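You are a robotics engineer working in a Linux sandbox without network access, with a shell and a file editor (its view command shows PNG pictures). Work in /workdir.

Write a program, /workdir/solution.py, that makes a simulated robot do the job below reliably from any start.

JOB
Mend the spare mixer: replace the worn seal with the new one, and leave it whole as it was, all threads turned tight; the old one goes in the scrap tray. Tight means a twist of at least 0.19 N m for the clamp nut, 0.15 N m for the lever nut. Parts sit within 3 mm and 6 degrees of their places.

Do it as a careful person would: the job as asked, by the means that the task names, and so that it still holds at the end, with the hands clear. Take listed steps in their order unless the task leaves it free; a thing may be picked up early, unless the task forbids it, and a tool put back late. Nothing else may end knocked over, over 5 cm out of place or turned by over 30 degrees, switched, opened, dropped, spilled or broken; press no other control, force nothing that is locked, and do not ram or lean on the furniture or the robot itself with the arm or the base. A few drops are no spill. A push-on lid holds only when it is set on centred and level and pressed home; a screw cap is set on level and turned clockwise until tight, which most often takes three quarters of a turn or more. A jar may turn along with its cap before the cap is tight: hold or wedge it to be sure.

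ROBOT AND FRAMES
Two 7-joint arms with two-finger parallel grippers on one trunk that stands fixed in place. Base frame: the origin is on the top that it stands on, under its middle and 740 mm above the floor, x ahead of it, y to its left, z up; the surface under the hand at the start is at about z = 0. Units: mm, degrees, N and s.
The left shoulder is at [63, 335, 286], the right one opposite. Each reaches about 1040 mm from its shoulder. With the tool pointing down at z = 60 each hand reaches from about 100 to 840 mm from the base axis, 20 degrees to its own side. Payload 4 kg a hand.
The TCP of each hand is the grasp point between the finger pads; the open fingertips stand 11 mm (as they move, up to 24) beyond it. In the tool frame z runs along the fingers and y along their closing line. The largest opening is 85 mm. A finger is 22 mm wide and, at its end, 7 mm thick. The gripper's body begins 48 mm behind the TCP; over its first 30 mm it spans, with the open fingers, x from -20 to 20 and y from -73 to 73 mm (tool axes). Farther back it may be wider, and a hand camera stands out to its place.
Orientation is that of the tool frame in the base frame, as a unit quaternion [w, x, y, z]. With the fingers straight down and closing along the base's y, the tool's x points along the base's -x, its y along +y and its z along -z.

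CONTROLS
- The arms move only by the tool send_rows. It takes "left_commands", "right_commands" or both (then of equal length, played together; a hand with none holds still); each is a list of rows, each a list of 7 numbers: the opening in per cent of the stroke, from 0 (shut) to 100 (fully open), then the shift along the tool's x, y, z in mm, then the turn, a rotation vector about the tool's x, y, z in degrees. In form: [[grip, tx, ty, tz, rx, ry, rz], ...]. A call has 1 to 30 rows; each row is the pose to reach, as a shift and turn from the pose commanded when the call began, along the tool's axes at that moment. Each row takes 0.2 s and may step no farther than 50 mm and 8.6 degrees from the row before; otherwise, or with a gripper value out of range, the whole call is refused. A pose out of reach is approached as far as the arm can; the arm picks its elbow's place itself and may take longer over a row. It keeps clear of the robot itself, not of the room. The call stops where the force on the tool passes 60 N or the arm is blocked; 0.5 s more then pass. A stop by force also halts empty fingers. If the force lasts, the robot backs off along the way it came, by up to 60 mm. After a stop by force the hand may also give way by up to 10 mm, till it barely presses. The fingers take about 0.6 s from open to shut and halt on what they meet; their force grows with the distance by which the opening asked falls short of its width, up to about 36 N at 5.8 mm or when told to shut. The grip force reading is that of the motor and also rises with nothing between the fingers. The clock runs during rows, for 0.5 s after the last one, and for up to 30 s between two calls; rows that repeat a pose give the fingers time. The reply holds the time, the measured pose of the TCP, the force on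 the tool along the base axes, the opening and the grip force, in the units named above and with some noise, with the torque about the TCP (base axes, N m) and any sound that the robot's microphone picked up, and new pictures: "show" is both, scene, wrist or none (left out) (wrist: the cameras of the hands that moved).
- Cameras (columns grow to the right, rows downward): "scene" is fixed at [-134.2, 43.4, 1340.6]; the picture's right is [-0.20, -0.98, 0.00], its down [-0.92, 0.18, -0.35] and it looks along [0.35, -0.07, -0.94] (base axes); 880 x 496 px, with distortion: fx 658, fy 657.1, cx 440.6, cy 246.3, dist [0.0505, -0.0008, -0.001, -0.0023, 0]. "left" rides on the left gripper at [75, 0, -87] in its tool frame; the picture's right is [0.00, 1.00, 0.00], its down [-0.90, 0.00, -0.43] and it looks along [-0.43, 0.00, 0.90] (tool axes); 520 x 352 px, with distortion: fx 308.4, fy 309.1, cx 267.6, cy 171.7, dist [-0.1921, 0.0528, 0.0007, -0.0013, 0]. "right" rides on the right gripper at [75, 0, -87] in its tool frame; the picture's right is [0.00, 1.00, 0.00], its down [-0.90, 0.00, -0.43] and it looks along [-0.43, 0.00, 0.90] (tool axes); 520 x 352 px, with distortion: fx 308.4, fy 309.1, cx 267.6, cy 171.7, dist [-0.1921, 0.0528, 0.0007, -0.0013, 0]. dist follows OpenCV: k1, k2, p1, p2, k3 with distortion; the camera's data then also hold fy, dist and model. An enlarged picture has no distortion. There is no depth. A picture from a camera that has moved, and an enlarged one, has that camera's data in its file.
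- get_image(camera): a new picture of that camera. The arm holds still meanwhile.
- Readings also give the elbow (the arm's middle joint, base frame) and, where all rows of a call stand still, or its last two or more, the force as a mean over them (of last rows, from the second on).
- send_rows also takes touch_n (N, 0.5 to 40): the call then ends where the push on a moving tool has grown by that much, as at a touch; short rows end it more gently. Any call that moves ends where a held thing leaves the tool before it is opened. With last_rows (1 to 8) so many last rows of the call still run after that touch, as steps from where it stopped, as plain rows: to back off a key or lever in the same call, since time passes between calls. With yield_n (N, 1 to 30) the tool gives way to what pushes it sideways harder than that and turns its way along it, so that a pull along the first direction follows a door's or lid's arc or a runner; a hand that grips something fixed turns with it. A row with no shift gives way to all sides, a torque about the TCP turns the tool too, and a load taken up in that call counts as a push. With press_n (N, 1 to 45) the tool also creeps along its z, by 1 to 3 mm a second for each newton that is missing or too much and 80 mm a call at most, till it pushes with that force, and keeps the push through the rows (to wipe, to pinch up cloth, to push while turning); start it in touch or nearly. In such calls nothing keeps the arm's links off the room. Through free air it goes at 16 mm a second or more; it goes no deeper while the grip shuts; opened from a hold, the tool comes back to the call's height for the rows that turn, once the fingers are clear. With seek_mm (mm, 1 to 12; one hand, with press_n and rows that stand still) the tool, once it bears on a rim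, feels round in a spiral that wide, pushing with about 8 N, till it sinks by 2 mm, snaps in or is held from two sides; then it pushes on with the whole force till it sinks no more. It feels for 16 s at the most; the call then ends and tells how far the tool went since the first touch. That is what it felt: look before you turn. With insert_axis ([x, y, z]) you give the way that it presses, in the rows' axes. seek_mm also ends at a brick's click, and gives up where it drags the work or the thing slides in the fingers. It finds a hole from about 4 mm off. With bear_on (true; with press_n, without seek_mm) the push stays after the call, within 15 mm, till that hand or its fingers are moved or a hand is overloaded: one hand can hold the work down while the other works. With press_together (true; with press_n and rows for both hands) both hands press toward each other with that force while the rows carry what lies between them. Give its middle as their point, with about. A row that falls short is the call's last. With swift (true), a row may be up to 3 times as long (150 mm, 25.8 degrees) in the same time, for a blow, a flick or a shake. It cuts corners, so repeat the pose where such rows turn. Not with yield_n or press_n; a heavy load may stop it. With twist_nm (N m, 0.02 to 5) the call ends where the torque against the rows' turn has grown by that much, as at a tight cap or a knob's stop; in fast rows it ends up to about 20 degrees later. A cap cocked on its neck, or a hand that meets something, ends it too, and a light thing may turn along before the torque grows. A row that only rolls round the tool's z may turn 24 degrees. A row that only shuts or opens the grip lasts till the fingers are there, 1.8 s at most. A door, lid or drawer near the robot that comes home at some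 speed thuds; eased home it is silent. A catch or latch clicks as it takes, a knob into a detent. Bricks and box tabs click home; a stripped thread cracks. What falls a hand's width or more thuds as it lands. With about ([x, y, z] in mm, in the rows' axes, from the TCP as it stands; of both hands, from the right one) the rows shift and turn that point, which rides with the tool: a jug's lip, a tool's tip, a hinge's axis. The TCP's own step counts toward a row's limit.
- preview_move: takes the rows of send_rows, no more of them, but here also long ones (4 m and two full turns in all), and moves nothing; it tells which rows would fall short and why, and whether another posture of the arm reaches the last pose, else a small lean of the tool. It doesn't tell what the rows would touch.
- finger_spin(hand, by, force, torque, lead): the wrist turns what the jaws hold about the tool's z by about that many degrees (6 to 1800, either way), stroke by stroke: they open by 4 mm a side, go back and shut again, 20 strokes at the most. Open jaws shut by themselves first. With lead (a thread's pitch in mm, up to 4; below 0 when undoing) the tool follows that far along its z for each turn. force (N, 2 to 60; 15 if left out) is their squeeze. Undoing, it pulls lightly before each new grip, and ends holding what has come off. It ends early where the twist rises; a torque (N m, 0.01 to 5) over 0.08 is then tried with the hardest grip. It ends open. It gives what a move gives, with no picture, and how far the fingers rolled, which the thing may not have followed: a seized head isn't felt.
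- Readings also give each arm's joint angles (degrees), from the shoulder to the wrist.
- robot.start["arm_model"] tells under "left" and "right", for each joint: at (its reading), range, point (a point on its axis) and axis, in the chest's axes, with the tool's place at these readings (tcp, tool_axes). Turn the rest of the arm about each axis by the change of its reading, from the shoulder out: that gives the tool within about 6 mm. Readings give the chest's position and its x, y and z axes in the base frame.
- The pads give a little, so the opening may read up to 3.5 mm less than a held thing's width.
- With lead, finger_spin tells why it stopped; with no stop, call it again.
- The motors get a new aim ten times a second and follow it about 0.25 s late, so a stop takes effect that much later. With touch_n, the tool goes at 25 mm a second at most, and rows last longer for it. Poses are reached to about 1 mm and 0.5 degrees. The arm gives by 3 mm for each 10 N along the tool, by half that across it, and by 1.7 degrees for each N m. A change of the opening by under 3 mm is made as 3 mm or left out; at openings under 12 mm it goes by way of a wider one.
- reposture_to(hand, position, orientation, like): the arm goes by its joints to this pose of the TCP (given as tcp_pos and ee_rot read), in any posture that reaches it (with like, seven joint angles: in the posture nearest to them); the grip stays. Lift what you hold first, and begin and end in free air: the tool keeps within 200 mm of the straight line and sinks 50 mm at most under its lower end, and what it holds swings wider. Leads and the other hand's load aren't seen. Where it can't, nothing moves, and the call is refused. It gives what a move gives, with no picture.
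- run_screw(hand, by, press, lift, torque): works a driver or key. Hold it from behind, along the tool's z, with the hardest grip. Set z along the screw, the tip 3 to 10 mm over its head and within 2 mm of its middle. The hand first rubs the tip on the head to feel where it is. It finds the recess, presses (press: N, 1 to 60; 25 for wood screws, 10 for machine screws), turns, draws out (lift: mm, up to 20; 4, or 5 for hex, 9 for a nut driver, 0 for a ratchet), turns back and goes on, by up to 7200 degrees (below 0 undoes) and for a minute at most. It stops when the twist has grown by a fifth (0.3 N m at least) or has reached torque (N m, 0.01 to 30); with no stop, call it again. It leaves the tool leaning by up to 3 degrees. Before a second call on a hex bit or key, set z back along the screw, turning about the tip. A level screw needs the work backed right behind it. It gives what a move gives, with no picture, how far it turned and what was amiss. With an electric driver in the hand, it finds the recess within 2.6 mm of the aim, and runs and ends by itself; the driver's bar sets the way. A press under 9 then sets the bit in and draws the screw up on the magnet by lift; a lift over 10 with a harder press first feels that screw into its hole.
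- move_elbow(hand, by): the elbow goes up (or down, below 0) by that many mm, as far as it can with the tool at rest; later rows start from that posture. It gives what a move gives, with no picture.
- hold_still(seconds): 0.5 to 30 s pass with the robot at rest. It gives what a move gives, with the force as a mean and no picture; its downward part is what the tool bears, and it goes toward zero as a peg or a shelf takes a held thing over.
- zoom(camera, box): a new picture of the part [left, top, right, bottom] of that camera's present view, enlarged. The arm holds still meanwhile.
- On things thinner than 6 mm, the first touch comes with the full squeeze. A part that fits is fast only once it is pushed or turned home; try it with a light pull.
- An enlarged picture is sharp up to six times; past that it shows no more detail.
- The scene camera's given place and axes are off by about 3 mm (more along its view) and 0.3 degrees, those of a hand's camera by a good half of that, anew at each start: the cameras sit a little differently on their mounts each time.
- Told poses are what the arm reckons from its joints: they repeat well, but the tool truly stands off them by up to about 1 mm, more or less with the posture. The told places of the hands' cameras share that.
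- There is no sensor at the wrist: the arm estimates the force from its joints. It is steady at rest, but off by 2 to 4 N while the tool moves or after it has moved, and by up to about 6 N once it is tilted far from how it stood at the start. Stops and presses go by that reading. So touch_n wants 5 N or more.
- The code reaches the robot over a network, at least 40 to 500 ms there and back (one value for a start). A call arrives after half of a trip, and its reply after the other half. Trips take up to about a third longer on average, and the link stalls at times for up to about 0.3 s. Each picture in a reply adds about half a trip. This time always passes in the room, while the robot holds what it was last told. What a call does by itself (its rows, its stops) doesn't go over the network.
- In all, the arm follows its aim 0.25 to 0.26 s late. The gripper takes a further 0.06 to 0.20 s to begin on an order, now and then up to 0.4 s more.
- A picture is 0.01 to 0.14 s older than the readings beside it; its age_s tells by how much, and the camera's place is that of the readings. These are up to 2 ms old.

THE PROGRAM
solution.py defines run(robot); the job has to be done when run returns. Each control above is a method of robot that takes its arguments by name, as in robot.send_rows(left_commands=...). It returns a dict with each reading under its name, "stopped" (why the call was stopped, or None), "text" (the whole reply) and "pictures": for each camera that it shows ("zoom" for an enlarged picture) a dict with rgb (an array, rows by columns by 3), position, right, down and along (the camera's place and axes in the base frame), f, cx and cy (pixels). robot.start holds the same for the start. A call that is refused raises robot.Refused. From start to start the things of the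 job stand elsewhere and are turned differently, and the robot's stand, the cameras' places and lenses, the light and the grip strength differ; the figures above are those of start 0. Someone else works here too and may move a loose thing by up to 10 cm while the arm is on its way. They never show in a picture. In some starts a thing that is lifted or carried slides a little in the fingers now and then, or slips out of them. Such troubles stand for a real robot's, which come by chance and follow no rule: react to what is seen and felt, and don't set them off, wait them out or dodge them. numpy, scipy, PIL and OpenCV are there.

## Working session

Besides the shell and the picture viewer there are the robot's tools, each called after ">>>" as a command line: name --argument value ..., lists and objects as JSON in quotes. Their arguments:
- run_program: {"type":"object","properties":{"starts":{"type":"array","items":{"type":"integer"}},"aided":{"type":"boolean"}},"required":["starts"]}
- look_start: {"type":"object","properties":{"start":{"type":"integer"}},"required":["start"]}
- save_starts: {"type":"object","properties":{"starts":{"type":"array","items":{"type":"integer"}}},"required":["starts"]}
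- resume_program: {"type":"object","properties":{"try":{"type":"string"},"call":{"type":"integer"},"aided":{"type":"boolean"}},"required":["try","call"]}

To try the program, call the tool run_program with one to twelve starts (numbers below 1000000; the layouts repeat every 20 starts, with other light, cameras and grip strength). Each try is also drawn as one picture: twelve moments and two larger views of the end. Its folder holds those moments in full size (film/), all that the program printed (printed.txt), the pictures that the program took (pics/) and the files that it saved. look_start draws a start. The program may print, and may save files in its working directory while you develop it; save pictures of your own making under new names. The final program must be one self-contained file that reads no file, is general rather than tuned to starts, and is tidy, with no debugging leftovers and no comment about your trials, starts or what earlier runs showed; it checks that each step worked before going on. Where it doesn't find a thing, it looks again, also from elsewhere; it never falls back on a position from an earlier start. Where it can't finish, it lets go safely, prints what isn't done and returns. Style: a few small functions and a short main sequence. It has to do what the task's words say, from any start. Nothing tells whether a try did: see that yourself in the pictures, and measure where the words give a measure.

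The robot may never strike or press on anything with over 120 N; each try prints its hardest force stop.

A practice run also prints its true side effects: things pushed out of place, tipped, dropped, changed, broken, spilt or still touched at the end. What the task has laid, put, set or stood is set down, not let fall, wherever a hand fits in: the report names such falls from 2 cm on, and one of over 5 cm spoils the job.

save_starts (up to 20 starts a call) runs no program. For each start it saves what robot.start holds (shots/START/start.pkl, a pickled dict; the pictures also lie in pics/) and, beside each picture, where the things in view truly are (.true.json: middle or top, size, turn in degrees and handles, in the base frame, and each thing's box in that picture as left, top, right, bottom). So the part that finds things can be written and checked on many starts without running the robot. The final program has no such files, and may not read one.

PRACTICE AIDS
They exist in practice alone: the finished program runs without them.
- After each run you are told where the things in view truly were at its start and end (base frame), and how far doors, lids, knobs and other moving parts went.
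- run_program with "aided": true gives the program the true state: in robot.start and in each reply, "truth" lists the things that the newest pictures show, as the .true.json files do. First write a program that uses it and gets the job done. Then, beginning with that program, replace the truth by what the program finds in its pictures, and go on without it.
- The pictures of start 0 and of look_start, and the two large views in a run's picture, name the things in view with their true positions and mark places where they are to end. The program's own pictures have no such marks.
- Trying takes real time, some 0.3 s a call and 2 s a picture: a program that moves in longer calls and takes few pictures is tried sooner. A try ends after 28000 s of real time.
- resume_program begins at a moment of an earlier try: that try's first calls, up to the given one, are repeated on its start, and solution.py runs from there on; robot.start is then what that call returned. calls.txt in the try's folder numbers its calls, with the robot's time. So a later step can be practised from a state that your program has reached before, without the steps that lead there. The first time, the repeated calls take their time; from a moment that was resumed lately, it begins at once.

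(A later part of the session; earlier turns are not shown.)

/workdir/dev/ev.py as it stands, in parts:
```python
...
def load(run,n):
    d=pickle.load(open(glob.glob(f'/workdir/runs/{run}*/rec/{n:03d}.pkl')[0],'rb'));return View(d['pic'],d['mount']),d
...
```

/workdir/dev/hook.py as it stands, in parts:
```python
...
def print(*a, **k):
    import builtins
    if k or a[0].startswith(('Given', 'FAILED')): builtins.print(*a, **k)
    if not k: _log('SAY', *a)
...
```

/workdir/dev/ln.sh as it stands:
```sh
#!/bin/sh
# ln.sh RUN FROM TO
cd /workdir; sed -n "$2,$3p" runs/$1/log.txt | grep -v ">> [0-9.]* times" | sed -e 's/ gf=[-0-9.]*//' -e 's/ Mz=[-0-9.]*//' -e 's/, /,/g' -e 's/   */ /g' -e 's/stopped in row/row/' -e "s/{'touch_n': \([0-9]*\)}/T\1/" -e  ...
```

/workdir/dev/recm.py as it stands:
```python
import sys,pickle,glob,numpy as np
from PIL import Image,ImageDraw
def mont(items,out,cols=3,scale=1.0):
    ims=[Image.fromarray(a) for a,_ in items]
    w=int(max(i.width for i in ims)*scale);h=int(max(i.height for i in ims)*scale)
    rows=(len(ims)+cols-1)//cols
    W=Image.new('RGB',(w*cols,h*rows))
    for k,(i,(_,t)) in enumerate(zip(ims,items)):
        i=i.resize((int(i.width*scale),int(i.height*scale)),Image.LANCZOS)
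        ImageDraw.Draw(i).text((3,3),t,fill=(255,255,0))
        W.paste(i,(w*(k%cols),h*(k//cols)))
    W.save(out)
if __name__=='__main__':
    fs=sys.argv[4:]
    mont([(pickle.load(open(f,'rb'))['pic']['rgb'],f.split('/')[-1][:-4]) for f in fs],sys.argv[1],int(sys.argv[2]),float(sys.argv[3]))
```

View /tmp/m.png

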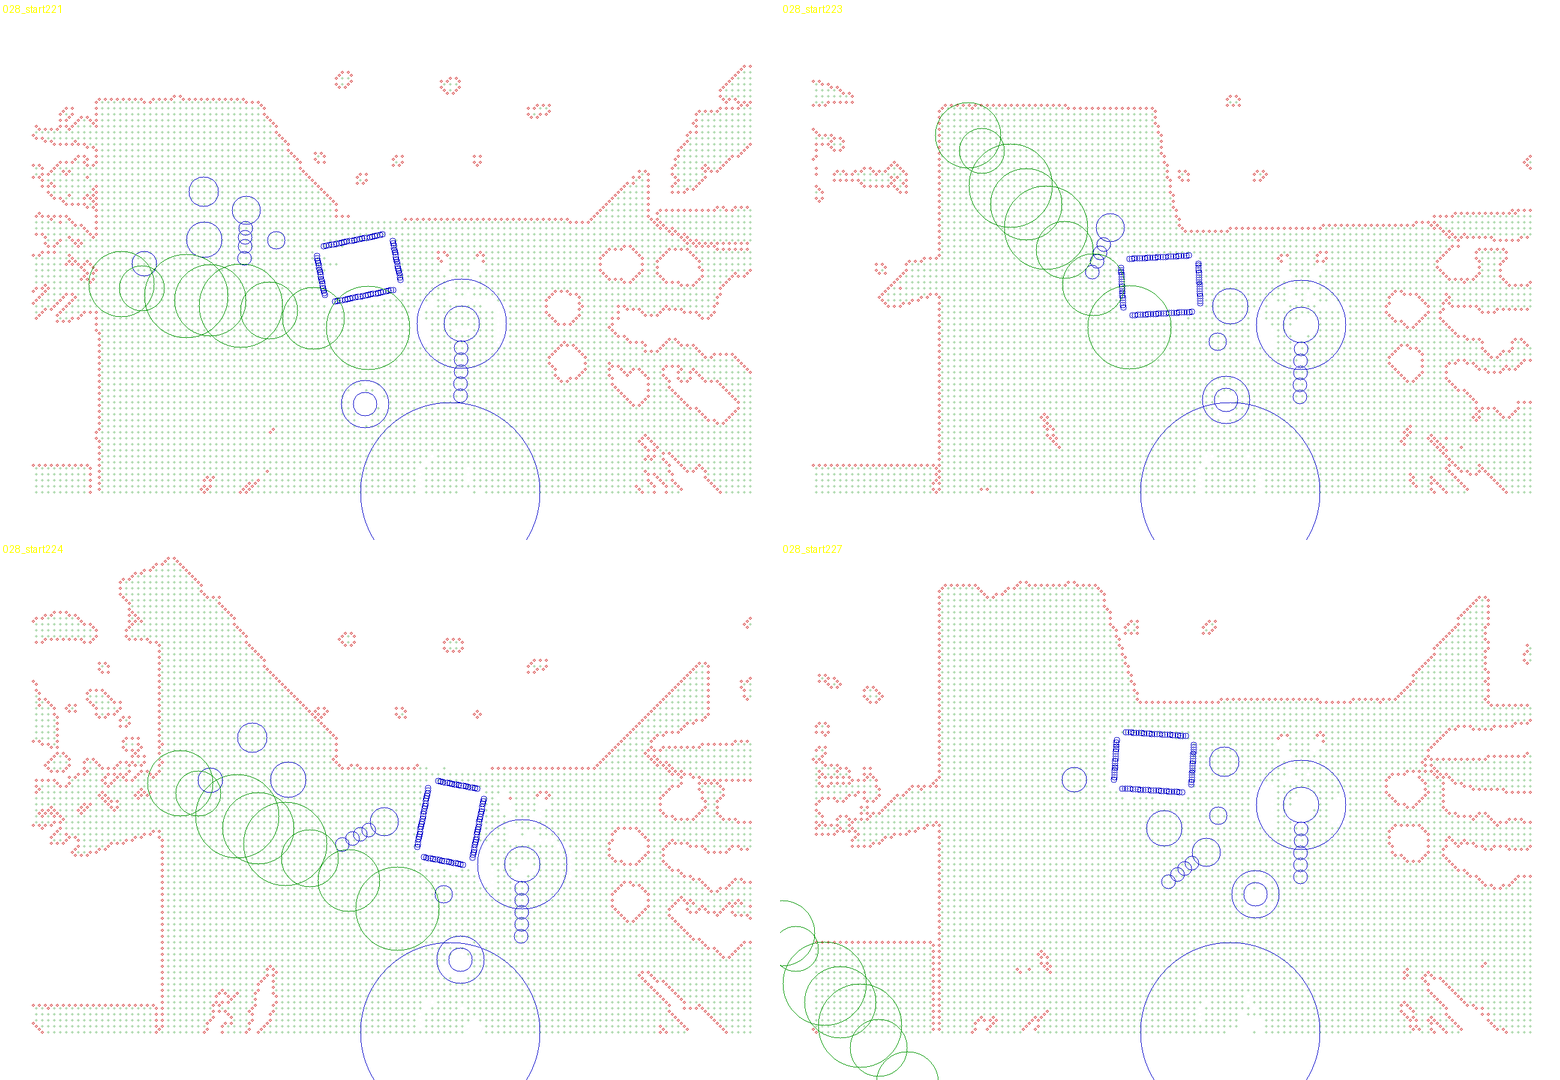

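```bash
cd /workdir && W=150 dev/ln.sh 028_start220 88 172 | grep -v "travel l" | cut -c1-150
```

```text
[71] take_off l p=[278.0,-120.0,193.0] F=[0.7,0.4,-1.5] w=42.5 
== park lever call=71
 >> heard: thud
SAY lever: it slipped out of the fingers
== back_off lever call=72
[73] release l p=[307.3,-66.6,217.0] F=[-0.7,0.3,0.2] w=61.7 
[74] back_off l p=[307.1,-66.5,235.6] F=[-0.2,-0.6,-0.1] w=61.7 
== recover lever call=74
== sight_on_mixer lever call=74
 FIND 78 sight_on_mixer lever [0.26,0.25,0.25] [ 280. -120.6 145. 186.9 -3. -2.9] err=[ 76.8 -56.1 145. ] 139.9 tilt=0.0 0.6s
 FIND 78 sight_on_mixer lever [0.37,0.37,0.36] [ 275.4 -124.3 146. 80. -13.3 23.3] err=[ 72.2 -59.8 146. ] 33.0 tilt=0.0 10.3s
== sight_on_table lever call=78
 FIND 82 sight_on_table lever [0.28,0.28,0.26] [ 282.2 -110.2 1.1 19. 0.8 2.9] err=[ 79.1 -45.7 1.1] -28.0 tilt=0.0 6.2s
 FIND 82 sight_on_table lever/1 [0.37,0.37,0.37] [ 299. -117.2 6. 96.8 1.4 -2.1] err=[ 95.8 -52.7 6. ] 49.8 tilt=0.0 8.8s
 FIND 82 sight_on_table lever/2 [0.38,0.38,0.37] [ 298.5 -118. 2.9 -96.6 2.7 -2.9] err=[ 95.4 -53.5 2.9] -143.6 tilt=0.0 6.9s
 FIND 82 sight_on_table lever/3 [0.31,0.28,0.27] [ 272.6 -113.8 3.6 -173.4 -1.1 2.9] err=[ 69.4 -49.3 3.6] 139.6 tilt=0.0 9.7s
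 FIND 82 sight_on_table lever [0.27,0.26,0.22] [ 281.6 -111.6 6.1 -173.3 -1.8 2.6] err=[ 78.4 -47.1 6.1] 139.7 tilt=0.0 7.6s
 FIND 82 sight_on_table lever/1 [0.37,0.37,0.34] [ 302.5 -124.1 7.5 64.3 3. 2.8] err=[ 99.3 -59.6 7.5] 17.3 tilt=0.0 9.7s
 FIND 82 sight_on_table lever/2 [0.35,0.34,0.34] [ 304. -109.1 25.2 -66.7 0.1 0.3] err=[100.9 -44.6 25.2] -113.7 tilt=0.0 6.3s
 FIND 82 sight_on_table lever/3 [0.36,0.32,0.29] [ 276.9 -113. 15.7 -173.5 -2.8 1.8] err=[ 73.7 -48.5 15.7] 139.5 tilt=0.0 6.8s
 FIND 82 sight_on_table lever [0.26,0.24,0.23] [ 276.8 -116.8 33.3 -177. -2.1 0.3] err=[ 73.7 -52.3 33.3] 136.0 tilt=0.0 4.6s
[83] overlook l p=[305.9,-66.2,300.4] F=[-0.1,-0.4,1.1] w=85.2 
[84] overlook l reposture_to p=[330.1,-129.8,359.8] F=[0.6,0.2,-0.3] w=85.2 
[85] overlook l p=[330.0,-129.7,360.1] F=[0.7,0.2,-0.1] w=85.2 
 CHANGES [(250,-10)] true [226.0,-40.0,15.0] tilt 0
== sight_on_table lever call=86
 FIND 90 sight_on_table lever [0.69,0.68,0.68] [203.7 -64.7 1.8 47. -2.2 -1.3] err=[ 0.6 -0.2 1.8] 0.0 tilt=0.0 5.9s
 FIND 90 sight_on_table lever/1 [0.39,0.38,0.35] [217.5 -65. 6.3 80.6 0.4 -2.7] err=[14.4 -0.5 6.3] 33.6 tilt=0.0 6.5s
 FIND 90 sight_on_table lever/2 [0.36,0.36,0.34] [225.5 -58.2 6.6 -82.7 0.5 -2.5] err=[22.4 6.3 6.6] -129.7 tilt=0.0 8.5s
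 FIND 90 sight_on_table lever/3 [0.65,0.65,0.51] [204.3 -63.8 1.2 50.5 0.7 -2.3] err=[1.1 0.7 1.2] 3.5 tilt=0.0 8.5s
 FIND 90 sight_on_table lever [0.58,0.49,0.48] [205.8 -63.2 6. 46.1 -0. -3. ] err=[2.7 1.3 6. ] -0.9 tilt=0.0 4.8s
 FIND 90 sight_on_table lever/1 [0.38,0.38,0.37] [216.8 -64.6 9.7 79.8 -0.5 1.2] err=[13.6 -0.1 9.7] 32.8 tilt=0.0 5.3s
 FIND 90 sight_on_table lever/2 [0.36,0.36,0.36] [222.5 -57.9 29.8 -82.5 2.9 -1.3] err=[19.3 6.6 29.8] -129.5 tilt=0.0 6.9s
 FIND 90 sight_on_table lever/3 [0.56,0.52,0.4] [202.8 -65. 6.1 49.5 -2.3 3. ] err=[-0.4 -0.5 6.1] 2.5 tilt=0.0 7.5s
 FIND 90 sight_on_table lever [0.28,0.25,0.25] [218.7 -59.3 30.1 49.4 -2.9 -2.9] err=[15.6 5.2 30.1] 2.4 tilt=0.0 9.2s
 FIND 90 sight_on_table lever [0.68,0.68,0.68] [203.6 -65. 0.7 47.4 -3.2 -1. ] err=[ 0.5 -0.5 0.7] 0.4 tilt=0.0 12.0s
== pick lever call=90
 FIND 92 spot lever [0.64,0.63,0.5] [202.7 -64.5 0. 46.4 0. 0. ] err=[-0.4 -0. 0. ] -0.6 tilt=0.0 3.1s
 FIND 93 spot lever [0.71,0.71,0.53] [203.3 -64.1 0. 47.9 0. 0. ] err=[0.1 0.4 0. ] 0.9 tilt=0.0 0.5s
[95] pick l p=[203.0,-64.2,117.6] F=[0.4,1.0,0.6] w=56.4 
[96] pick l T7 p=[202.3,-64.5,69.9] F=[-1.1,1.2,1.0] w=56.4 STOP row 12 touch
[97] pick l T7 p=[203.2,-63.9,68.4] F=[-1.1,2.4,0.3] w=56.4 STOP row 2 touch
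[98] pick l T7 p=[202.4,-64.2,67.3] F=[-2.0,2.1,0.5] w=56.4 STOP row 2 touch
 >> heard: pop
SAY lever: the hand does not get near the lever
== back_off lever call=98
[99] back_off l p=[204.8,-65.9,235.6] F=[0.2,-0.1,-0.6] w=56.4 
 >> heard: snap
== pick lever call=99
 FIND 101 spot lever [0.66,0.65,0.53] [202.5 -63.6 0. 46.8 0. 0. ] err=[-0.7 0.9 0. ] -0.2 tilt=0.0 3.0s
 FIND 102 spot lever [0.72,0.72,0.55] [202.7 -63.5 0. 47. 0. 0. ] err=[-0.5 1. 0. ] 0.0 tilt=0.0 0.9s
[104] pick l p=[202.5,-62.9,117.9] F=[-0.1,-0.6,0.5] w=56.4 
[105] pick l T7 p=[202.6,-63.7,73.6] F=[-0.9,1.4,-0.2] w=56.4 STOP row 11 touch
[106] pick l T7 p=[202.8,-63.1,60.5] F=[-0.2,0.7,0.8] w=56.4 
 FIND 107 pick lever [0.68,0.67,0.67] [203. -64.4 0. 47.6 0. 0. ] err=[-0.1 0.2 0. ] 0.6 tilt=0.0 1.2s
[108] reach_down l p=[202.4,-64.0,60.4] F=[-0.9,3.4,-0.1] w=56.4 
[109] reach_down l p=[202.6,-64.7,51.3] F=[-2.1,2.1,1.9] w=56.4 
[110] reach_down l T7 p=[202.3,-64.8,45.9] F=[-0.1,0.3,0.7] w=56.4 STOP row 3 touch
[111] reach_down l T7 p=[203.3,-62.3,36.7] F=[-0.9,3.5,0.1] w=56.4 STOP row 4 touch
[112] reach_down l T7 p=[203.5,-62.5,36.2] F=[-0.6,0.8,0.6] w=56.4 STOP row 2 touch
SAY lever: the fingers do not get down round the lever
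== back_off lever call=112
[113] back_off l p=[204.3,-66.1,236.5] F=[0.3,-0.1,-0.9] w=56.4 
== pick lever call=113
 FIND 115 spot lever [0.64,0.55,0.55] [202.8 -63.7 0. 46.5 0. 0. ] err=[-0.3 0.8 0. ] -0.5 tilt=0.0 2.8s
 FIND 116 spot lever [0.71,0.7,0.53] [202.8 -64. 0. 47.1 0. 0. ] err=[-0.4 0.5 0. ] 0.1 tilt=0.0 1.0s
```

```bash
cd /workdir && W=130 dev/ln.sh 028_start222 168 402 | grep -E "CHANGES|==|topple|\[0\.[4-9]|SAY" | head -60
```

```text
== park thrust ring call=133
SAY thrust ring: it slipped out of the fingers
== back_off thrust ring call=134
== recover thrust ring call=136
== sight_on_mixer thrust ring call=136
[139] travel l p=[327.6,-20.9,219.1] F=[0.4,-1.6,0.1] w=85.1 
 FIND 140 sight_on_mixer thrust ring [0.44] [326. -21.2 127.3 179.4 2.6 3. ] err=[-159. -210.2 114.3] 0.0 tilt=59.0 0.2s
 FIND 140 sight_on_mixer thrust ring [0.49,0.49,0.48] [325. -18.8 128. 0. 19.2 18.3] err=[-160. -207.8 115. ] 0.0 tilt=59.0 5.3s
== sight_on_table thrust ring call=140
 FIND 144 sight_on_table thrust ring/1 [0.51,0.51,0.5] [ 432.2 225.1 1.1 -159.3 1.7 -0.9] err=[-52.8 36.1 -11.9] -68.3 tilt=59.0 3
 FIND 144 sight_on_table thrust ring/1 [0.41,0.41,0.4] [484. 187.6 6. 178.3 1.4 1.7] err=[-1. -1.4 -7. ] -90.7 tilt=59.0 12.1s
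 CHANGES [(485,190),(460,75),(375,-210),(235,-305)] true [485.0,189.0,17.0] tilt 59
== sight_on_table thrust ring call=148
 FIND 152 sight_on_table thrust ring/1 [0.53,0.53,0.52] [ 483.8 151.8 1.2 -179.1 -0.7 1.7] err=[ -1.2 -37.2 -11.8] -88.1 tilt=59.0
 FIND 152 sight_on_table thrust ring/1 [0.48,0.48,0.47] [ 453.7 216.2 19.9 -159. 2. 0.7] err=[-31.3 27.2 6.9] -68.0 tilt=59.0 9.4s
== sight_on_table thrust ring call=152
 FIND 156 sight_on_table thrust ring/1 [0.48,0.43,0.42] [ 493.8 88.5 1.6 -175.5 -0.1 2.8] err=[ 8.8 -100.5 -11.4] -84.5 tilt=59.0 
 FIND 156 sight_on_table thrust ring/1 [0.51,0.47,0.43] [501.8 114.8 21. 1.9 -1.5 2.9] err=[ 16.8 -74.2 8. ] 92.9 tilt=59.0 20.8s
== sight_on_table thrust ring call=156
[157] travel l p=[374.2,-210.3,218.5] F=[0.9,-2.2,-0.7] w=85.1 
 CHANGES [(435,45)] true [485.0,189.0,17.0] tilt 59
== sight_on_table thrust ring call=164
[165] travel l p=[435.7,45.7,218.5] F=[0.4,-2.1,0.2] w=85.1 
 FIND 168 sight_on_table thrust ring/1 [0.47,0.43,0.42] [407.9 4. 3. 106. -0.8 -1.8] err=[ -77.1 -185. -10. ] -163.0 tilt=59.0 4.0
 FIND 168 sight_on_table thrust ring/1 [0.45,0.43,0.4] [408.4 7.1 6.5 106.2 -2.4 -2.7] err=[ -76.6 -181.9 -6.5] -162.8 tilt=59.0 8
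[171] overlook l p=[429.7,100.4,329.7] F=[0.4,-2.9,-0.6] w=85.1 
 CHANGES [(440,105),(425,300),(400,35)] true [485.0,189.0,17.0] tilt 59
== sight_on_table thrust ring call=172
[175] travel l p=[440.2,104.7,219.3] F=[0.8,-1.0,0.0] w=85.1 
 FIND 176 sight_on_table thrust ring/1 [0.4,0.4,0.39] [ 484.4 113.8 3.2 -179.2 -2.4 0.5] err=[ -0.6 -75.2 -9.8] -88.2 tilt=59.0 3.
 FIND 176 sight_on_table thrust ring/1 [0.45,0.45,0.44] [484.3 111. 23.1 1.3 1.9 3. ] err=[ -0.7 -78. 10.1] 92.3 tilt=59.0 11.3s
== sight_on_table thrust ring call=176
 FIND 180 sight_on_table thrust ring/1 [0.59,0.58,0.57] [ 426.4 255.1 3.9 -158.1 -2.9 3. ] err=[-58.6 66.1 -9.1] -67.1 tilt=59.0 5
 FIND 180 sight_on_table thrust ring [0.41,0.41,0.38] [461.6 329.3 20.9 0. 2.8 -2.7] err=[-23.4 140.3 7.9] 0.0 tilt=59.0 1.2s
 FIND 180 sight_on_table thrust ring/1 [0.59,0.58,0.51] [426.6 255.1 6. 21.9 -3. 3. ] err=[-58.4 66.1 -7. ] 112.9 tilt=59.0 11.1s
== sight_on_table thrust ring call=180
[181] travel l p=[400.2,34.1,219.1] F=[0.5,-1.6,-0.4] w=85.1 
 FIND 184 sight_on_table thrust ring/1 [0.44,0.42,0.42] [406. 3.4 1.1 107.9 2.8 2.9] err=[ -79. -185.6 -11.9] -161.1 tilt=59.0 7.5
 FIND 184 sight_on_table thrust ring/1 [0.43,0.4,0.37] [408.9 3.1 13.2 108.2 3. 2.9] err=[ -76.1 -185.9 0.2] -160.8 tilt=59.0 15.2
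 CHANGES [(460,390),(405,125),(405,355)] true [485.0,189.0,17.0] tilt 59
== sight_on_table thrust ring call=188
 FIND 192 sight_on_table thrust ring/1 [0.4,0.37,0.36] [428.1 349. 3.3 -93.2 1.7 -1. ] err=[-56.9 160. -9.7] -2.2 tilt=59.0 5.5s
 FIND 192 sight_on_table thrust ring/1 [0.43,0.37,0.37] [427.9 346. 14.1 88.8 1.9 2.8] err=[-57.1 157. 1.1] 179.8 tilt=59.0 12.2s
== sight_on_table thrust ring call=192
 FIND 196 sight_on_table thrust ring/1 [0.54,0.53,0.44] [420.2 151.8 1.1 111.7 2.9 1.6] err=[-64.8 -37.2 -11.9] -157.3 tilt=59.0 2
 FIND 196 sight_on_table thrust ring/1 [0.52,0.44,0.44] [430.1 154.4 21.4 111.8 2.6 1.6] err=[-54.9 -34.6 8.4] -157.2 tilt=59.0 6.
== sight_on_table thrust ring call=196
[197] travel l p=[404.7,356.1,219.1] F=[0.4,-1.4,-1.1] w=85.1 
 CHANGES [(465,295),(440,360),(490,160),(390,305),(320,85)] true [485.0,189.0,17.0] tilt 59
== sight_on_table thrust ring call=204
 FIND 208 sight_on_table thrust ring/1 [0.42,0.4,0.39] [423.2 334.9 5.5 90. -2.5 0.4] err=[-61.8 145.9 -7.5] -179.0 tilt=59.0 2.3s
 FIND 208 sight_on_table thrust ring [0.4,0.39,0.39] [462. 329.8 18.9 0. 2.5 2.1] err=[-23. 140.8 5.9] 0.0 tilt=59.0 0.5s
 FIND 208 sight_on_table thrust ring/1 [0.44,0.42,0.29] [440.4 259.2 30. 22.9 -3. 3. ] err=[-44.6 70.2 17. ] 113.9 tilt=59.0 7.4s
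== sight_on_table thrust ring call=208
 FIND 212 sight_on_table thrust ring [0.49,0.49,0.48] [462. 329.3 28. 0. 2. -1.4] err=[-23. 140.3 15. ] 0.0 tilt=59.0 0.4s
 FIND 212 sight_on_table thrust ring [0.48,0.47,0.37] [462. 329.3 30. -0. 2. -1.2] err=[-23. 140.3 17. ] 0.0 tilt=59.0 0.8s
 FIND 212 sight_on_table thrust ring [0.49,0.49,0.49] [461.9 329.2 28.1 -0. 1.7 -1.2] err=[-23.1 140.2 15.1] 0.0 tilt=59.0 2.8s
== sight_on_table thrust ring call=212
[213] travel l p=[489.6,160.7,219.2] F=[0.8,-0.8,-0.3] w=85.1 
 FIND 216 sight_on_table thrust ring/1 [0.52,0.52,0.52] [ 533.4 125.5 1.1 -179.9 -2.6 -3. ] err=[ 48.4 -63.5 -11.9] -88.9 tilt=59.
```

```bash
cd /workdir/dev && python3 - <<'E'
from ev import *
items=[]
for n in (150,152,178,180):
    v,d=load('028_start222',n);items.append((v.rgb,f'222/{n}'))
for n in (88,90):
    v,d=load('028_start220',n);items.append((v.rgb,f'220/{n}'))
mont(items,'/tmp/m.png',3,1)
E
cd ..;  W=150 dev/ln.sh 028_start227 326 372 | grep -vE "travel l|\[0\.[0-3]" | cut -c1-150; W=150 dev/ln.sh 028_start227 440 480 | grep -vE "travel l" | cut -c1-150
```

```text
SAY worn seal: it slipped out of the fingers
== back_off worn seal call=245
[246] release l p=[451.0,123.7,142.0] F=[-0.2,0.2,-0.8] w=52.1 
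[247] back_off l p=[450.8,124.1,160.8] F=[-1.8,-0.9,-2.3] w=52.1 
== recover worn seal call=247
== sight_on_mixer worn seal call=247
 FIND 251 sight_on_mixer worn seal [0.5,0.49,0.35] [ 378.1 -119.5 84. 182.9 2.9 2.5] err=[ -83.9 -240.5 79.5] -45.1 tilt=0.0 1.5s
 FIND 251 sight_on_mixer worn seal [0.49,0.49,0.48] [ 377.1 -117.8 85. -1. 8.6 20.6] err=[ -84.9 -238.8 80.5] -49.0 tilt=0.0 12.5s
== sight_on_table worn seal call=251
 FIND 255 sight_on_table worn seal [0.85,0.53,0.47] [461.6 122.3 6.3 46.9 0.5 -0.2] err=[-0.4 1.3 1.8] -1.1 tilt=0.0 1.1s
 FIND 255 sight_on_table worn seal/1 [0.5,0.49,0.49] [464. 123.5 3.7 73.8 -0.1 2.8] err=[ 2. 2.5 -0.8] -154.2 tilt=0.0 1.6s
== pick worn seal call=255
 FIND 257 spot worn seal [0.7,0.7,0.7] [461.1 122.7 4. 46.6 0. 0. ] err=[-0.9 1.7 -0.5] -1.4 tilt=0.0 1.3s
 FIND 258 spot worn seal [0.85,0.85,0.85] [460.7 122.6 4. 47.6 0. 0. ] err=[-1.3 1.6 -0.5] -0.4 tilt=0.0 0.2s
[260] pick l p=[460.5,122.8,117.7] F=[-1.1,-0.8,0.9] w=49.3 
 FIND 262 pick worn seal [0.81,0.81,0.81] [460.8 122.6 4. 47.5 0. 0. ] err=[-1.2 1.6 -0.5] -0.5 tilt=0.0 0.3s
== scrap worn seal call=266
 FIND 268 spot scrap tray [0.6,0.6,0.59] [439. 128.4 0. 265. 0. 0. ] err=[-1. 0.4 0. ] 90.0 tilt=0.0 1.4s
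[270] set_down l p=[439.5,128.2,117.3] F=[0.4,0.8,0.0] w=33.5 
 FIND 271 measure_hold worn seal [0.77,0.76,0.76] [ -1.5 0.5 -26.5 74.9 0.4 1.3] err=[-2.9 0.9 -1.7] -0.0 tilt=0.0 0.8s
 FIND 271 measure_hold worn seal [0.81,0.81,0.81] [ -0.3 0.6 -24.8 74.7 1.4 0.5] err=[-1.8 0.9 -0. ] -0.3 tilt=0.0 0.8s
 FIND 271 measure_hold worn seal [0.82,0.82,0.8] [ 0.8 0.5 -23.3 74.9 1. -0.6] err=[-0.7 0.7 1.5] -0.1 tilt=0.0 0.8s
 FIND 271 measure_hold worn seal [0.79,0.79,0.79] [ 1.3 0.4 -22.7 74.7 0.7 -0.8] err=[-0.2 0.6 2.1] -0.2 tilt=0.0 0.8s
 FIND 271 measure_hold worn seal [0.79] [ -0.1 0.5 -24.7 74.6 0.7 0. ] err=[-1.5 0.7 0.1] -0.3 tilt=0.0 0.3s
[273] set_down l T7 p=[439.0,128.7,28.6] F=[-0.5,0.4,1.1] w=33.5 STOP row 19 touch
 FIND 320 measure_hold cartridge [0.62,0.62,0.61] [ 0.6 -0.8 -37.6 -29.7 -0.4 -0.1] err=[1.2 0.3 0.6] 2.7 tilt=1.0 1.0s
 FIND 320 measure_hold cartridge [0.61] [ 0.3 -1. -38.1 -29.3 -0.5 0. ] err=[1.4 0.5 0.1] 3.0 tilt=1.0 0.2s
 FIND 320 measure_hold stem [0.68] [ -0.2 -0.8 -38.1 -31.3 -0.5 0. ] 0.0s
[321] slide_on l p=[382.4,-116.3,137.0] F=[-4.5,-0.9,5.5] w=34.7 
[322] slide_on l T8 p=[382.6,-115.0,137.3] F=[-1.8,-1.0,-0.1] w=34.7 STOP row 3 touch
 FIND 323 measure_hold cartridge [0.63,0.63,0.63] [ 1. -0.3 -37.9 -28.2 -0.4 -0.4] err=[ 0.4 2.2 -0.1] 4.2 tilt=1.0 0.9s
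 FIND 323 measure_hold cartridge [0.61] [ 0.7 -0.5 -38.1 -28. -0.5 0. ] err=[ 0.6 2.4 -0.3] 4.3 tilt=1.0 0.1s
 FIND 323 measure_hold stem [0.61] [ 0.2 -0.4 -38.1 -30. -0.5 0. ] 0.0s
[324] slide_on l {'press_n': 10,'seek_mm': 7} p=[379.1,-103.1,137.1] F=[-4.6,-2.5,8.1] w=34.7 
 >> left joints allow a turn about the tool's z of: [120.0,-310.0]
 >> the left tool went since the first touch: [-3.7,12.4,-0.1]
 FIND 325 measure_hold cartridge [0.63,0.63,0.63] [ 0.7 -0.7 -38. -27.4 -0.2 -0.5] err=[ 1. 1.3 -0.4] 4.9 tilt=1.0 1.0s
 FIND 325 measure_hold cartridge [0.6] [ 0.2 -1.1 -38.1 -29.3 -0.7 0. ] err=[ 1.2 1.9 -0.5] 2.9 tilt=1.0 0.3s
 FIND 325 measure_hold stem [0.63] [ -0.4 -1.1 -38.1 -31.1 -0.7 0. ] 0.0s
[326] slide_on l p=[381.4,-117.7,137.0] F=[-2.5,1.1,1.5] w=34.7 
SAY cartridge: the cartridge does not go on
== back_off cartridge call=326
[327] back_off l p=[382.2,-117.0,195.8] F=[-1.0,0.3,-2.3] w=34.7 
== park cartridge call=327
[330] set_down l p=[519.9,230.4,130.9] F=[-0.7,-0.2,-1.4] w=34.7 
 FIND 331 measure_hold cartridge [0.65,0.65,0.62] [ 0.4 1.2 -41.1 65.2 0.1 -0.9] err=[-1.6 1.8 -0.7] 3.3 tilt=0.0 1.0s
 FIND 331 measure_hold stem [0.7] [ 0.4 1.2 -41.1 64.7 0.1 -0.9] 0.1s
[332] set_down l p=[520.1,228.9,132.5] F=[-0.4,-0.6,-0.9] w=34.7 
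[333] set_down l T7 p=[520.5,229.1,40.9] F=[-2.6,-1.8,1.1] w=34.7 STOP row 20 touch
[334] set_down l T7 p=[520.5,229.2,40.8] F=[-1.7,-1.1,0.5] w=34.7 STOP row 2 touch
[335] release l p=[520.6,229.2,40.7] F=[-1.9,-0.9,0.2] w=48.4 
== pick cartridge call=335
 FIND 338 spot cartridge [0.59,0.59,0.59] [521.5 229.7 0. 64.4 0. 0. ] err=[-1.5 1.7 -0.5] 12.4 tilt=0.0 1.9s
 FIND 339 spot cartridge [0.68,0.67,0.67] [521.2 229.6 0. 56. 0. 0. ] err=[-1.8 1.6 -0.5] 4.0 tilt=0.0 0.7s
[341] pick l p=[521.4,229.5,123.1] F=[-0.4,0.2,-0.5] w=49.3 
 FIND 342 pick cartridge [0.66,0.66,0.65] [521.6 229.4 0. 56.2 0. 0. ] err=[-1.4 1.4 -0.5] 4.2 tilt=0.0 1.3s
[343] reach_down l p=[521.3,230.0,122.9] F=[-0.9,0.4,-1.0] w=49.3 
[344] reach_down l p=[521.9,229.3,112.7] F=[-0.3,0.0,0.9] w=49.3 
[345] reach_down l T7 p=[521.3,229.5,37.8] F=[0.0,-0.6,0.2] w=49.3 
[346] close_on l p=[521.4,229.8,38.2] F=[0.1,-0.5,-0.5] w=34.7 
== put_on cartridge call=346
```

View /tmp/m.png

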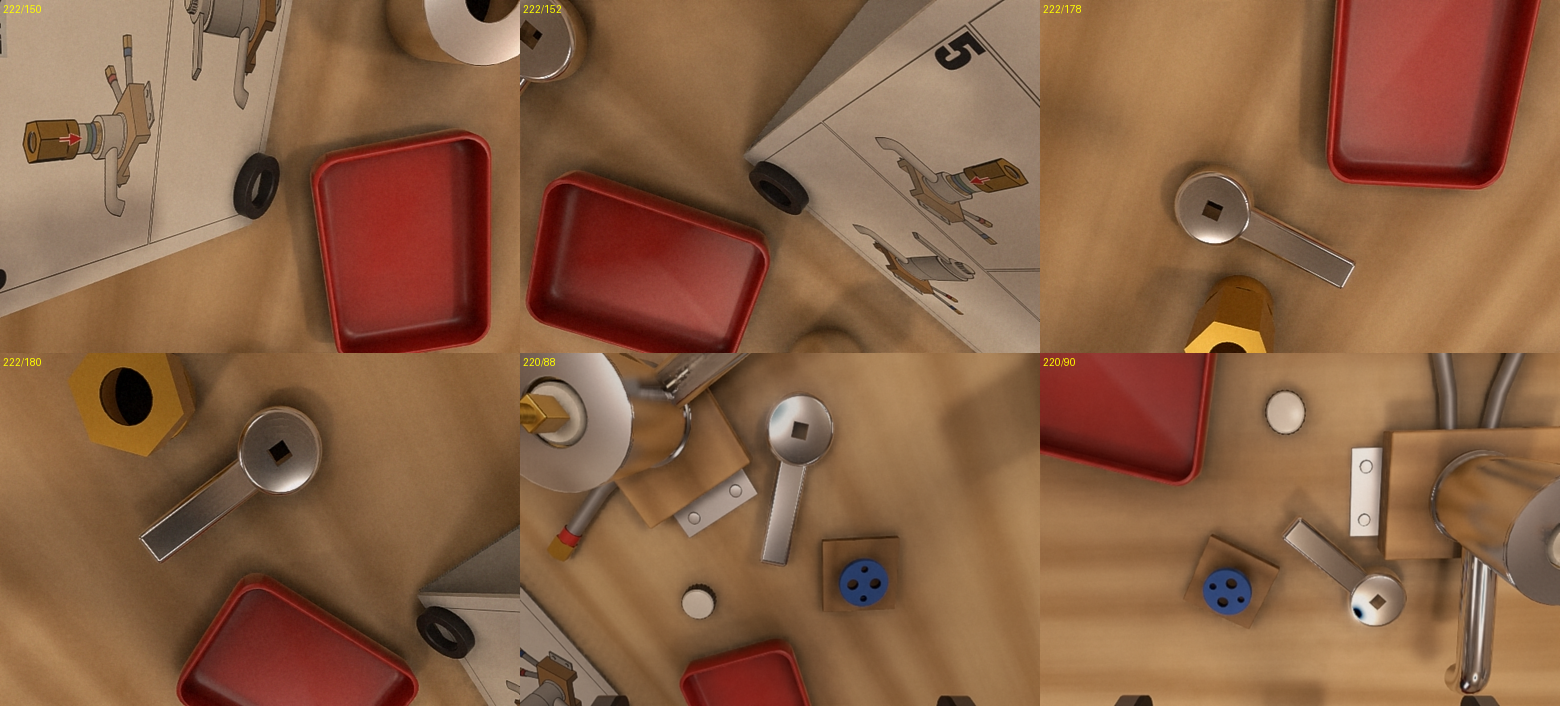

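```bash
cd /workdir; grep -l "held thing" runs/0*/calls.txt 2>/dev/null | wc -l; ls -d runs/0* | wc -l; for f in runs/0*/log.txt; do grep -H "held thing" $f | grep -v INJECTED | cut -c1-140; done | head -30
```

```text
0
102
runs/013_start0/log.txt:[42] turned t=722.2 p=[ 279.6 -119.7  199.9] yaw=131.0 z=[-0. -0. -1.] F=[0.5, -2.1, 0.8] M=[0.32, 0.14, -0.07] open
runs/013_start0/log.txt:[44] more t=723.4 p=[ 279.2 -119.8  199.9] yaw=128.8 z=[-0. -0. -1.] F=[0.5, -2.1, 0.4] M=[0.26, 0.15, 0.07] open=0.
runs/013_start0/log.txt:[45] more t=724.3 p=[ 279.1 -119.8  199.9] yaw=127.0 z=[-0. -0. -1.] F=[0.0, -0.9, 0.6] M=[0.2, -0.1, -0.1] open=0.0
runs/015_start5/log.txt:[219] fit mixer cartridge l t=380.8 p=[ 378.3 -110.9  115.1] err=[0. 0. 0.] yaw=0.0 F=[-0.6, 3.7, 5.6] Mz=-0.03 open
runs/020_start46/log.txt:[75] t=204.5 travel l  p=[373.0, 23.8, 252.6] F=[-0.5, 0.0, -2.3] Mz=-0.07 w=41.5 gf=2.1 j=[76, 24, 46, 93, -18, 70
runs/020_start46/log.txt:<run_path>.Slipped: stopped in row 4 (left hand): the held thing left the tool; the commanded pose is now the measu
runs/020_start49/log.txt:[74] t=182.3 take_off l  p=[378.5, -119.4, 252.3] F=[-0.1, 0.2, -0.4] Mz=-0.02 w=16.3 gf=2.5 j=[74, 38, 38, 68, -23
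runs/020_start49/log.txt:<run_path>.Slipped: stopped in row 14 (left hand): the held thing left the tool; the commanded pose is now the meas
runs/024_start143/log.txt:[68] t=170.3 travel l  p=[359.0, 35.7, 216.2] F=[0.0, 0.7, 1.1] Mz=-0.13 w=0.0 gf=21.9 j=[79, 25, 51, 100, -21, 64
runs/025_start160/log.txt:[155] t=359.8 unscrew l  p=[276.4, -136.8, 155.8] F=[0.6, -1.2, 3.1] Mz=0.01 w=0.0 gf=31.1 j=[77, 34, 20, 88, -15,
runs/025_start160/log.txt:SAY clamp nut: the left arm did not get there: stopped in row 6 (left hand): the held thing left the tool; the com
runs/025_start167/log.txt:[370] t=936.5 set_down l  p=[579.9, 329.5, 134.7] F=[2.3, -1.1, -0.4] Mz=0.13 w=0.0 gf=21.9 j=[8, 38, 14, 86, -10,
runs/026_start207/log.txt:[60] t=167.2 set_down l {'touch_n': 7} p=[369.7, 9.8, 85.6] F=[-0.3, -2.0, -0.7] Mz=0.05 w=0.0 gf=20.9 j=[36, 35, 
runs/027_start211/log.txt:[184] t=483.5 unscrew l  p=[258.1, -149.2, 141.6] F=[0.3, -0.9, 0.8] Mz=0.07 w=0.0 gf=23.3 j=[38, 44, -48, 88, -14
runs/027_start211/log.txt:SAY clamp nut: the left arm did not get there: stopped in row 9 (left hand): the held thing left the tool; the com
runs/027_start214/log.txt:[407] t=920.3 travel l  p=[437.7, 147.7, 184.6] F=[0.3, -1.8, 0.3] Mz=-0.04 w=0.0 gf=22.1 j=[48, 24, 32, 103, -15,
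runs/027_start219/log.txt:[239] t=572.7 tip l  p=[484.5, 149.6, 78.0] F=[-1.3, 0.5, -1.2] Mz=-0.17 w=0.0 gf=34.2 j=[39, 51, 40, 85, -36, 74,
runs/028_start224/log.txt:[325] t=979.7 back_off l  p=[381.4, 198.9, 157.0] F=[-1.4, 0.0, -2.7] Mz=-0.01 w=5.3 gf=2.5 j=[72, 29, 71, 119, -3
```

```bash
cd /workdir/dev && cat > s5.py <<'E'
import pickle,zlib,glob,sys
for r in sorted(sum((glob.glob(f'/workdir/runs/{a}*') for a in sys.argv[1:]),[])):
    out=[];s0=None
    for key in ('move lever nut park','move thrust ring put_on','move cover put_on','move lever put_on','move lever nut put_on'):
        fs=sorted(glob.glob(f'{r}/state/*{key}.pkl'))
        if not fs: break
        t=pickle.loads(zlib.decompress(open(fs[0],'rb').read()))['truth']
        if s0 is None: s0=t['mixer lever']['centre'];continue
        out.append(f"c{t['mixer cartridge']['yaw']:.0f}"+(f" L{t['mixer lever']['yaw']:.0f} {[t['mixer lever']['centre'][i]-s0[i] for i in (0,1)]}" if 'lever nut' in key else ''))
    else:
        d=pickle.load(open(sorted(glob.glob(f'{r}/rec/[0-9]*.pkl'))[-1],'rb'));t=d['truth']
        print(r[-12:],out,'end',f"c{t['mixer cartridge']['yaw']:.0f} L{t['mixer lever']['yaw']:.0f}",[t['mixer lever']['centre'][i]-s0[i] for i in (0,1)],[t['lever nut']['centre'][i]-s0[i]-33*(i==0) for i in (0,1)])
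E
python3 s5.py 026 027 028; python3 -c "
import json,glob
f=glob.glob('/workdir/shots/0/pics/*scene*.true.json')[0];d=json.load(open(f));print([t for t in (d if isinstance(d,list) else d['things']) if 'lever' in t['name']])"
```

```text
026_start200 ['c-87', 'c-87', 'c-87', 'c-87 L-90 [-1.0, 0.0]'] end c-90 L-91 [1.0, 1.0] [0.0, 1.0]
026_start201 ['c-90', 'c-90', 'c-90', 'c-90 L-90 [-1.0, 0.0]'] end c-89 L-90 [0.0, 0.0] [0.0, 1.0]
026_start202 ['c-91', 'c-91', 'c-91', 'c-91 L-91 [-1.0, 0.0]'] end c-91 L-91 [1.0, 1.0] [1.0, 1.0]
026_start203 ['c-88', 'c-88', 'c-88', 'c-88 L-89 [-1.0, 0.0]'] end c-91 L-91 [0.0, 2.0] [0.0, 1.0]
026_start204 ['c-94', 'c-91', 'c-91', 'c-91 L-90 [0.0, 0.0]'] end c-90 L-91 [0.0, 1.0] [0.0, 1.0]
026_start205 ['c93', 'c92', 'c92', 'c90 L-91 [-1.0, 0.0]'] end c90 L-92 [0.0, 2.0] [0.0, 1.0]
026_start206 ['c92', 'c93', 'c93', 'c92 L-91 [0.0, 1.0]'] end c88 L-92 [0.0, 1.0] [0.0, -1.0]
026_start207 ['c-93', 'c-93', 'c-93', 'c-92 L-91 [-1.0, 1.0]'] end c-91 L-91 [0.0, 1.0] [0.0, 0.0]
026_start208 ['c-91', 'c-91', 'c-91', 'c-91 L-91 [-1.0, 1.0]'] end c-90 L-90 [0.0, 1.0] [0.0, 0.0]
026_start209 ['c-92', 'c-92', 'c-92', 'c-91 L-90 [0.0, 0.0]'] end c-89 L-89 [1.0, 1.0] [1.0, 1.0]
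027_start217 ['c-91', 'c-91', 'c-91', 'c-91 L-91 [0.0, 0.0]'] end c-92 L-92 [0.0, 1.0] [0.0, 0.0]
028_start225 ['c-93', 'c-93', 'c-93', 'c-92 L-92 [-1.0, 2.0]'] end c-92 L-92 [0.0, 2.0] [0.0, 1.0]
028_start226 ['c-94', 'c-94', 'c-94', 'c-92 L-89 [0.0, -1.0]'] end c-91 L-90 [0.0, 1.0] [0.0, 1.0]
028_start227 ['c89', 'c89', 'c89', 'c89 L-91 [-1.0, 1.0]'] end c87 L-93 [0.0, 3.0] [0.0, 1.0]
028_start229 ['c-94', 'c-90', 'c-90', 'c-90 L-90 [0.0, 0.0]'] end c-93 L-93 [0.0, 2.0] [0.0, 0.0]
[{'name': 'mixer lever', 'centre': [246.0, -120.0, 162.0], 'size': [42.0, 109.0, 30.0], 'yaw': -90.0, 'tilt': 0, 'foot_top_z': [147.0, 177.0], 'box': [469, 238, 497, 291]}, {'name': 'lever nut', 'centre': [279.0, -120.0, 174.0], 'size': [25.0, 25.0, 15.0], 'yaw': -90.0, 'tilt': 0, 'foot_top_z': [167.0, 182.0], 'box': [475, 239, 488, 254]}]
```

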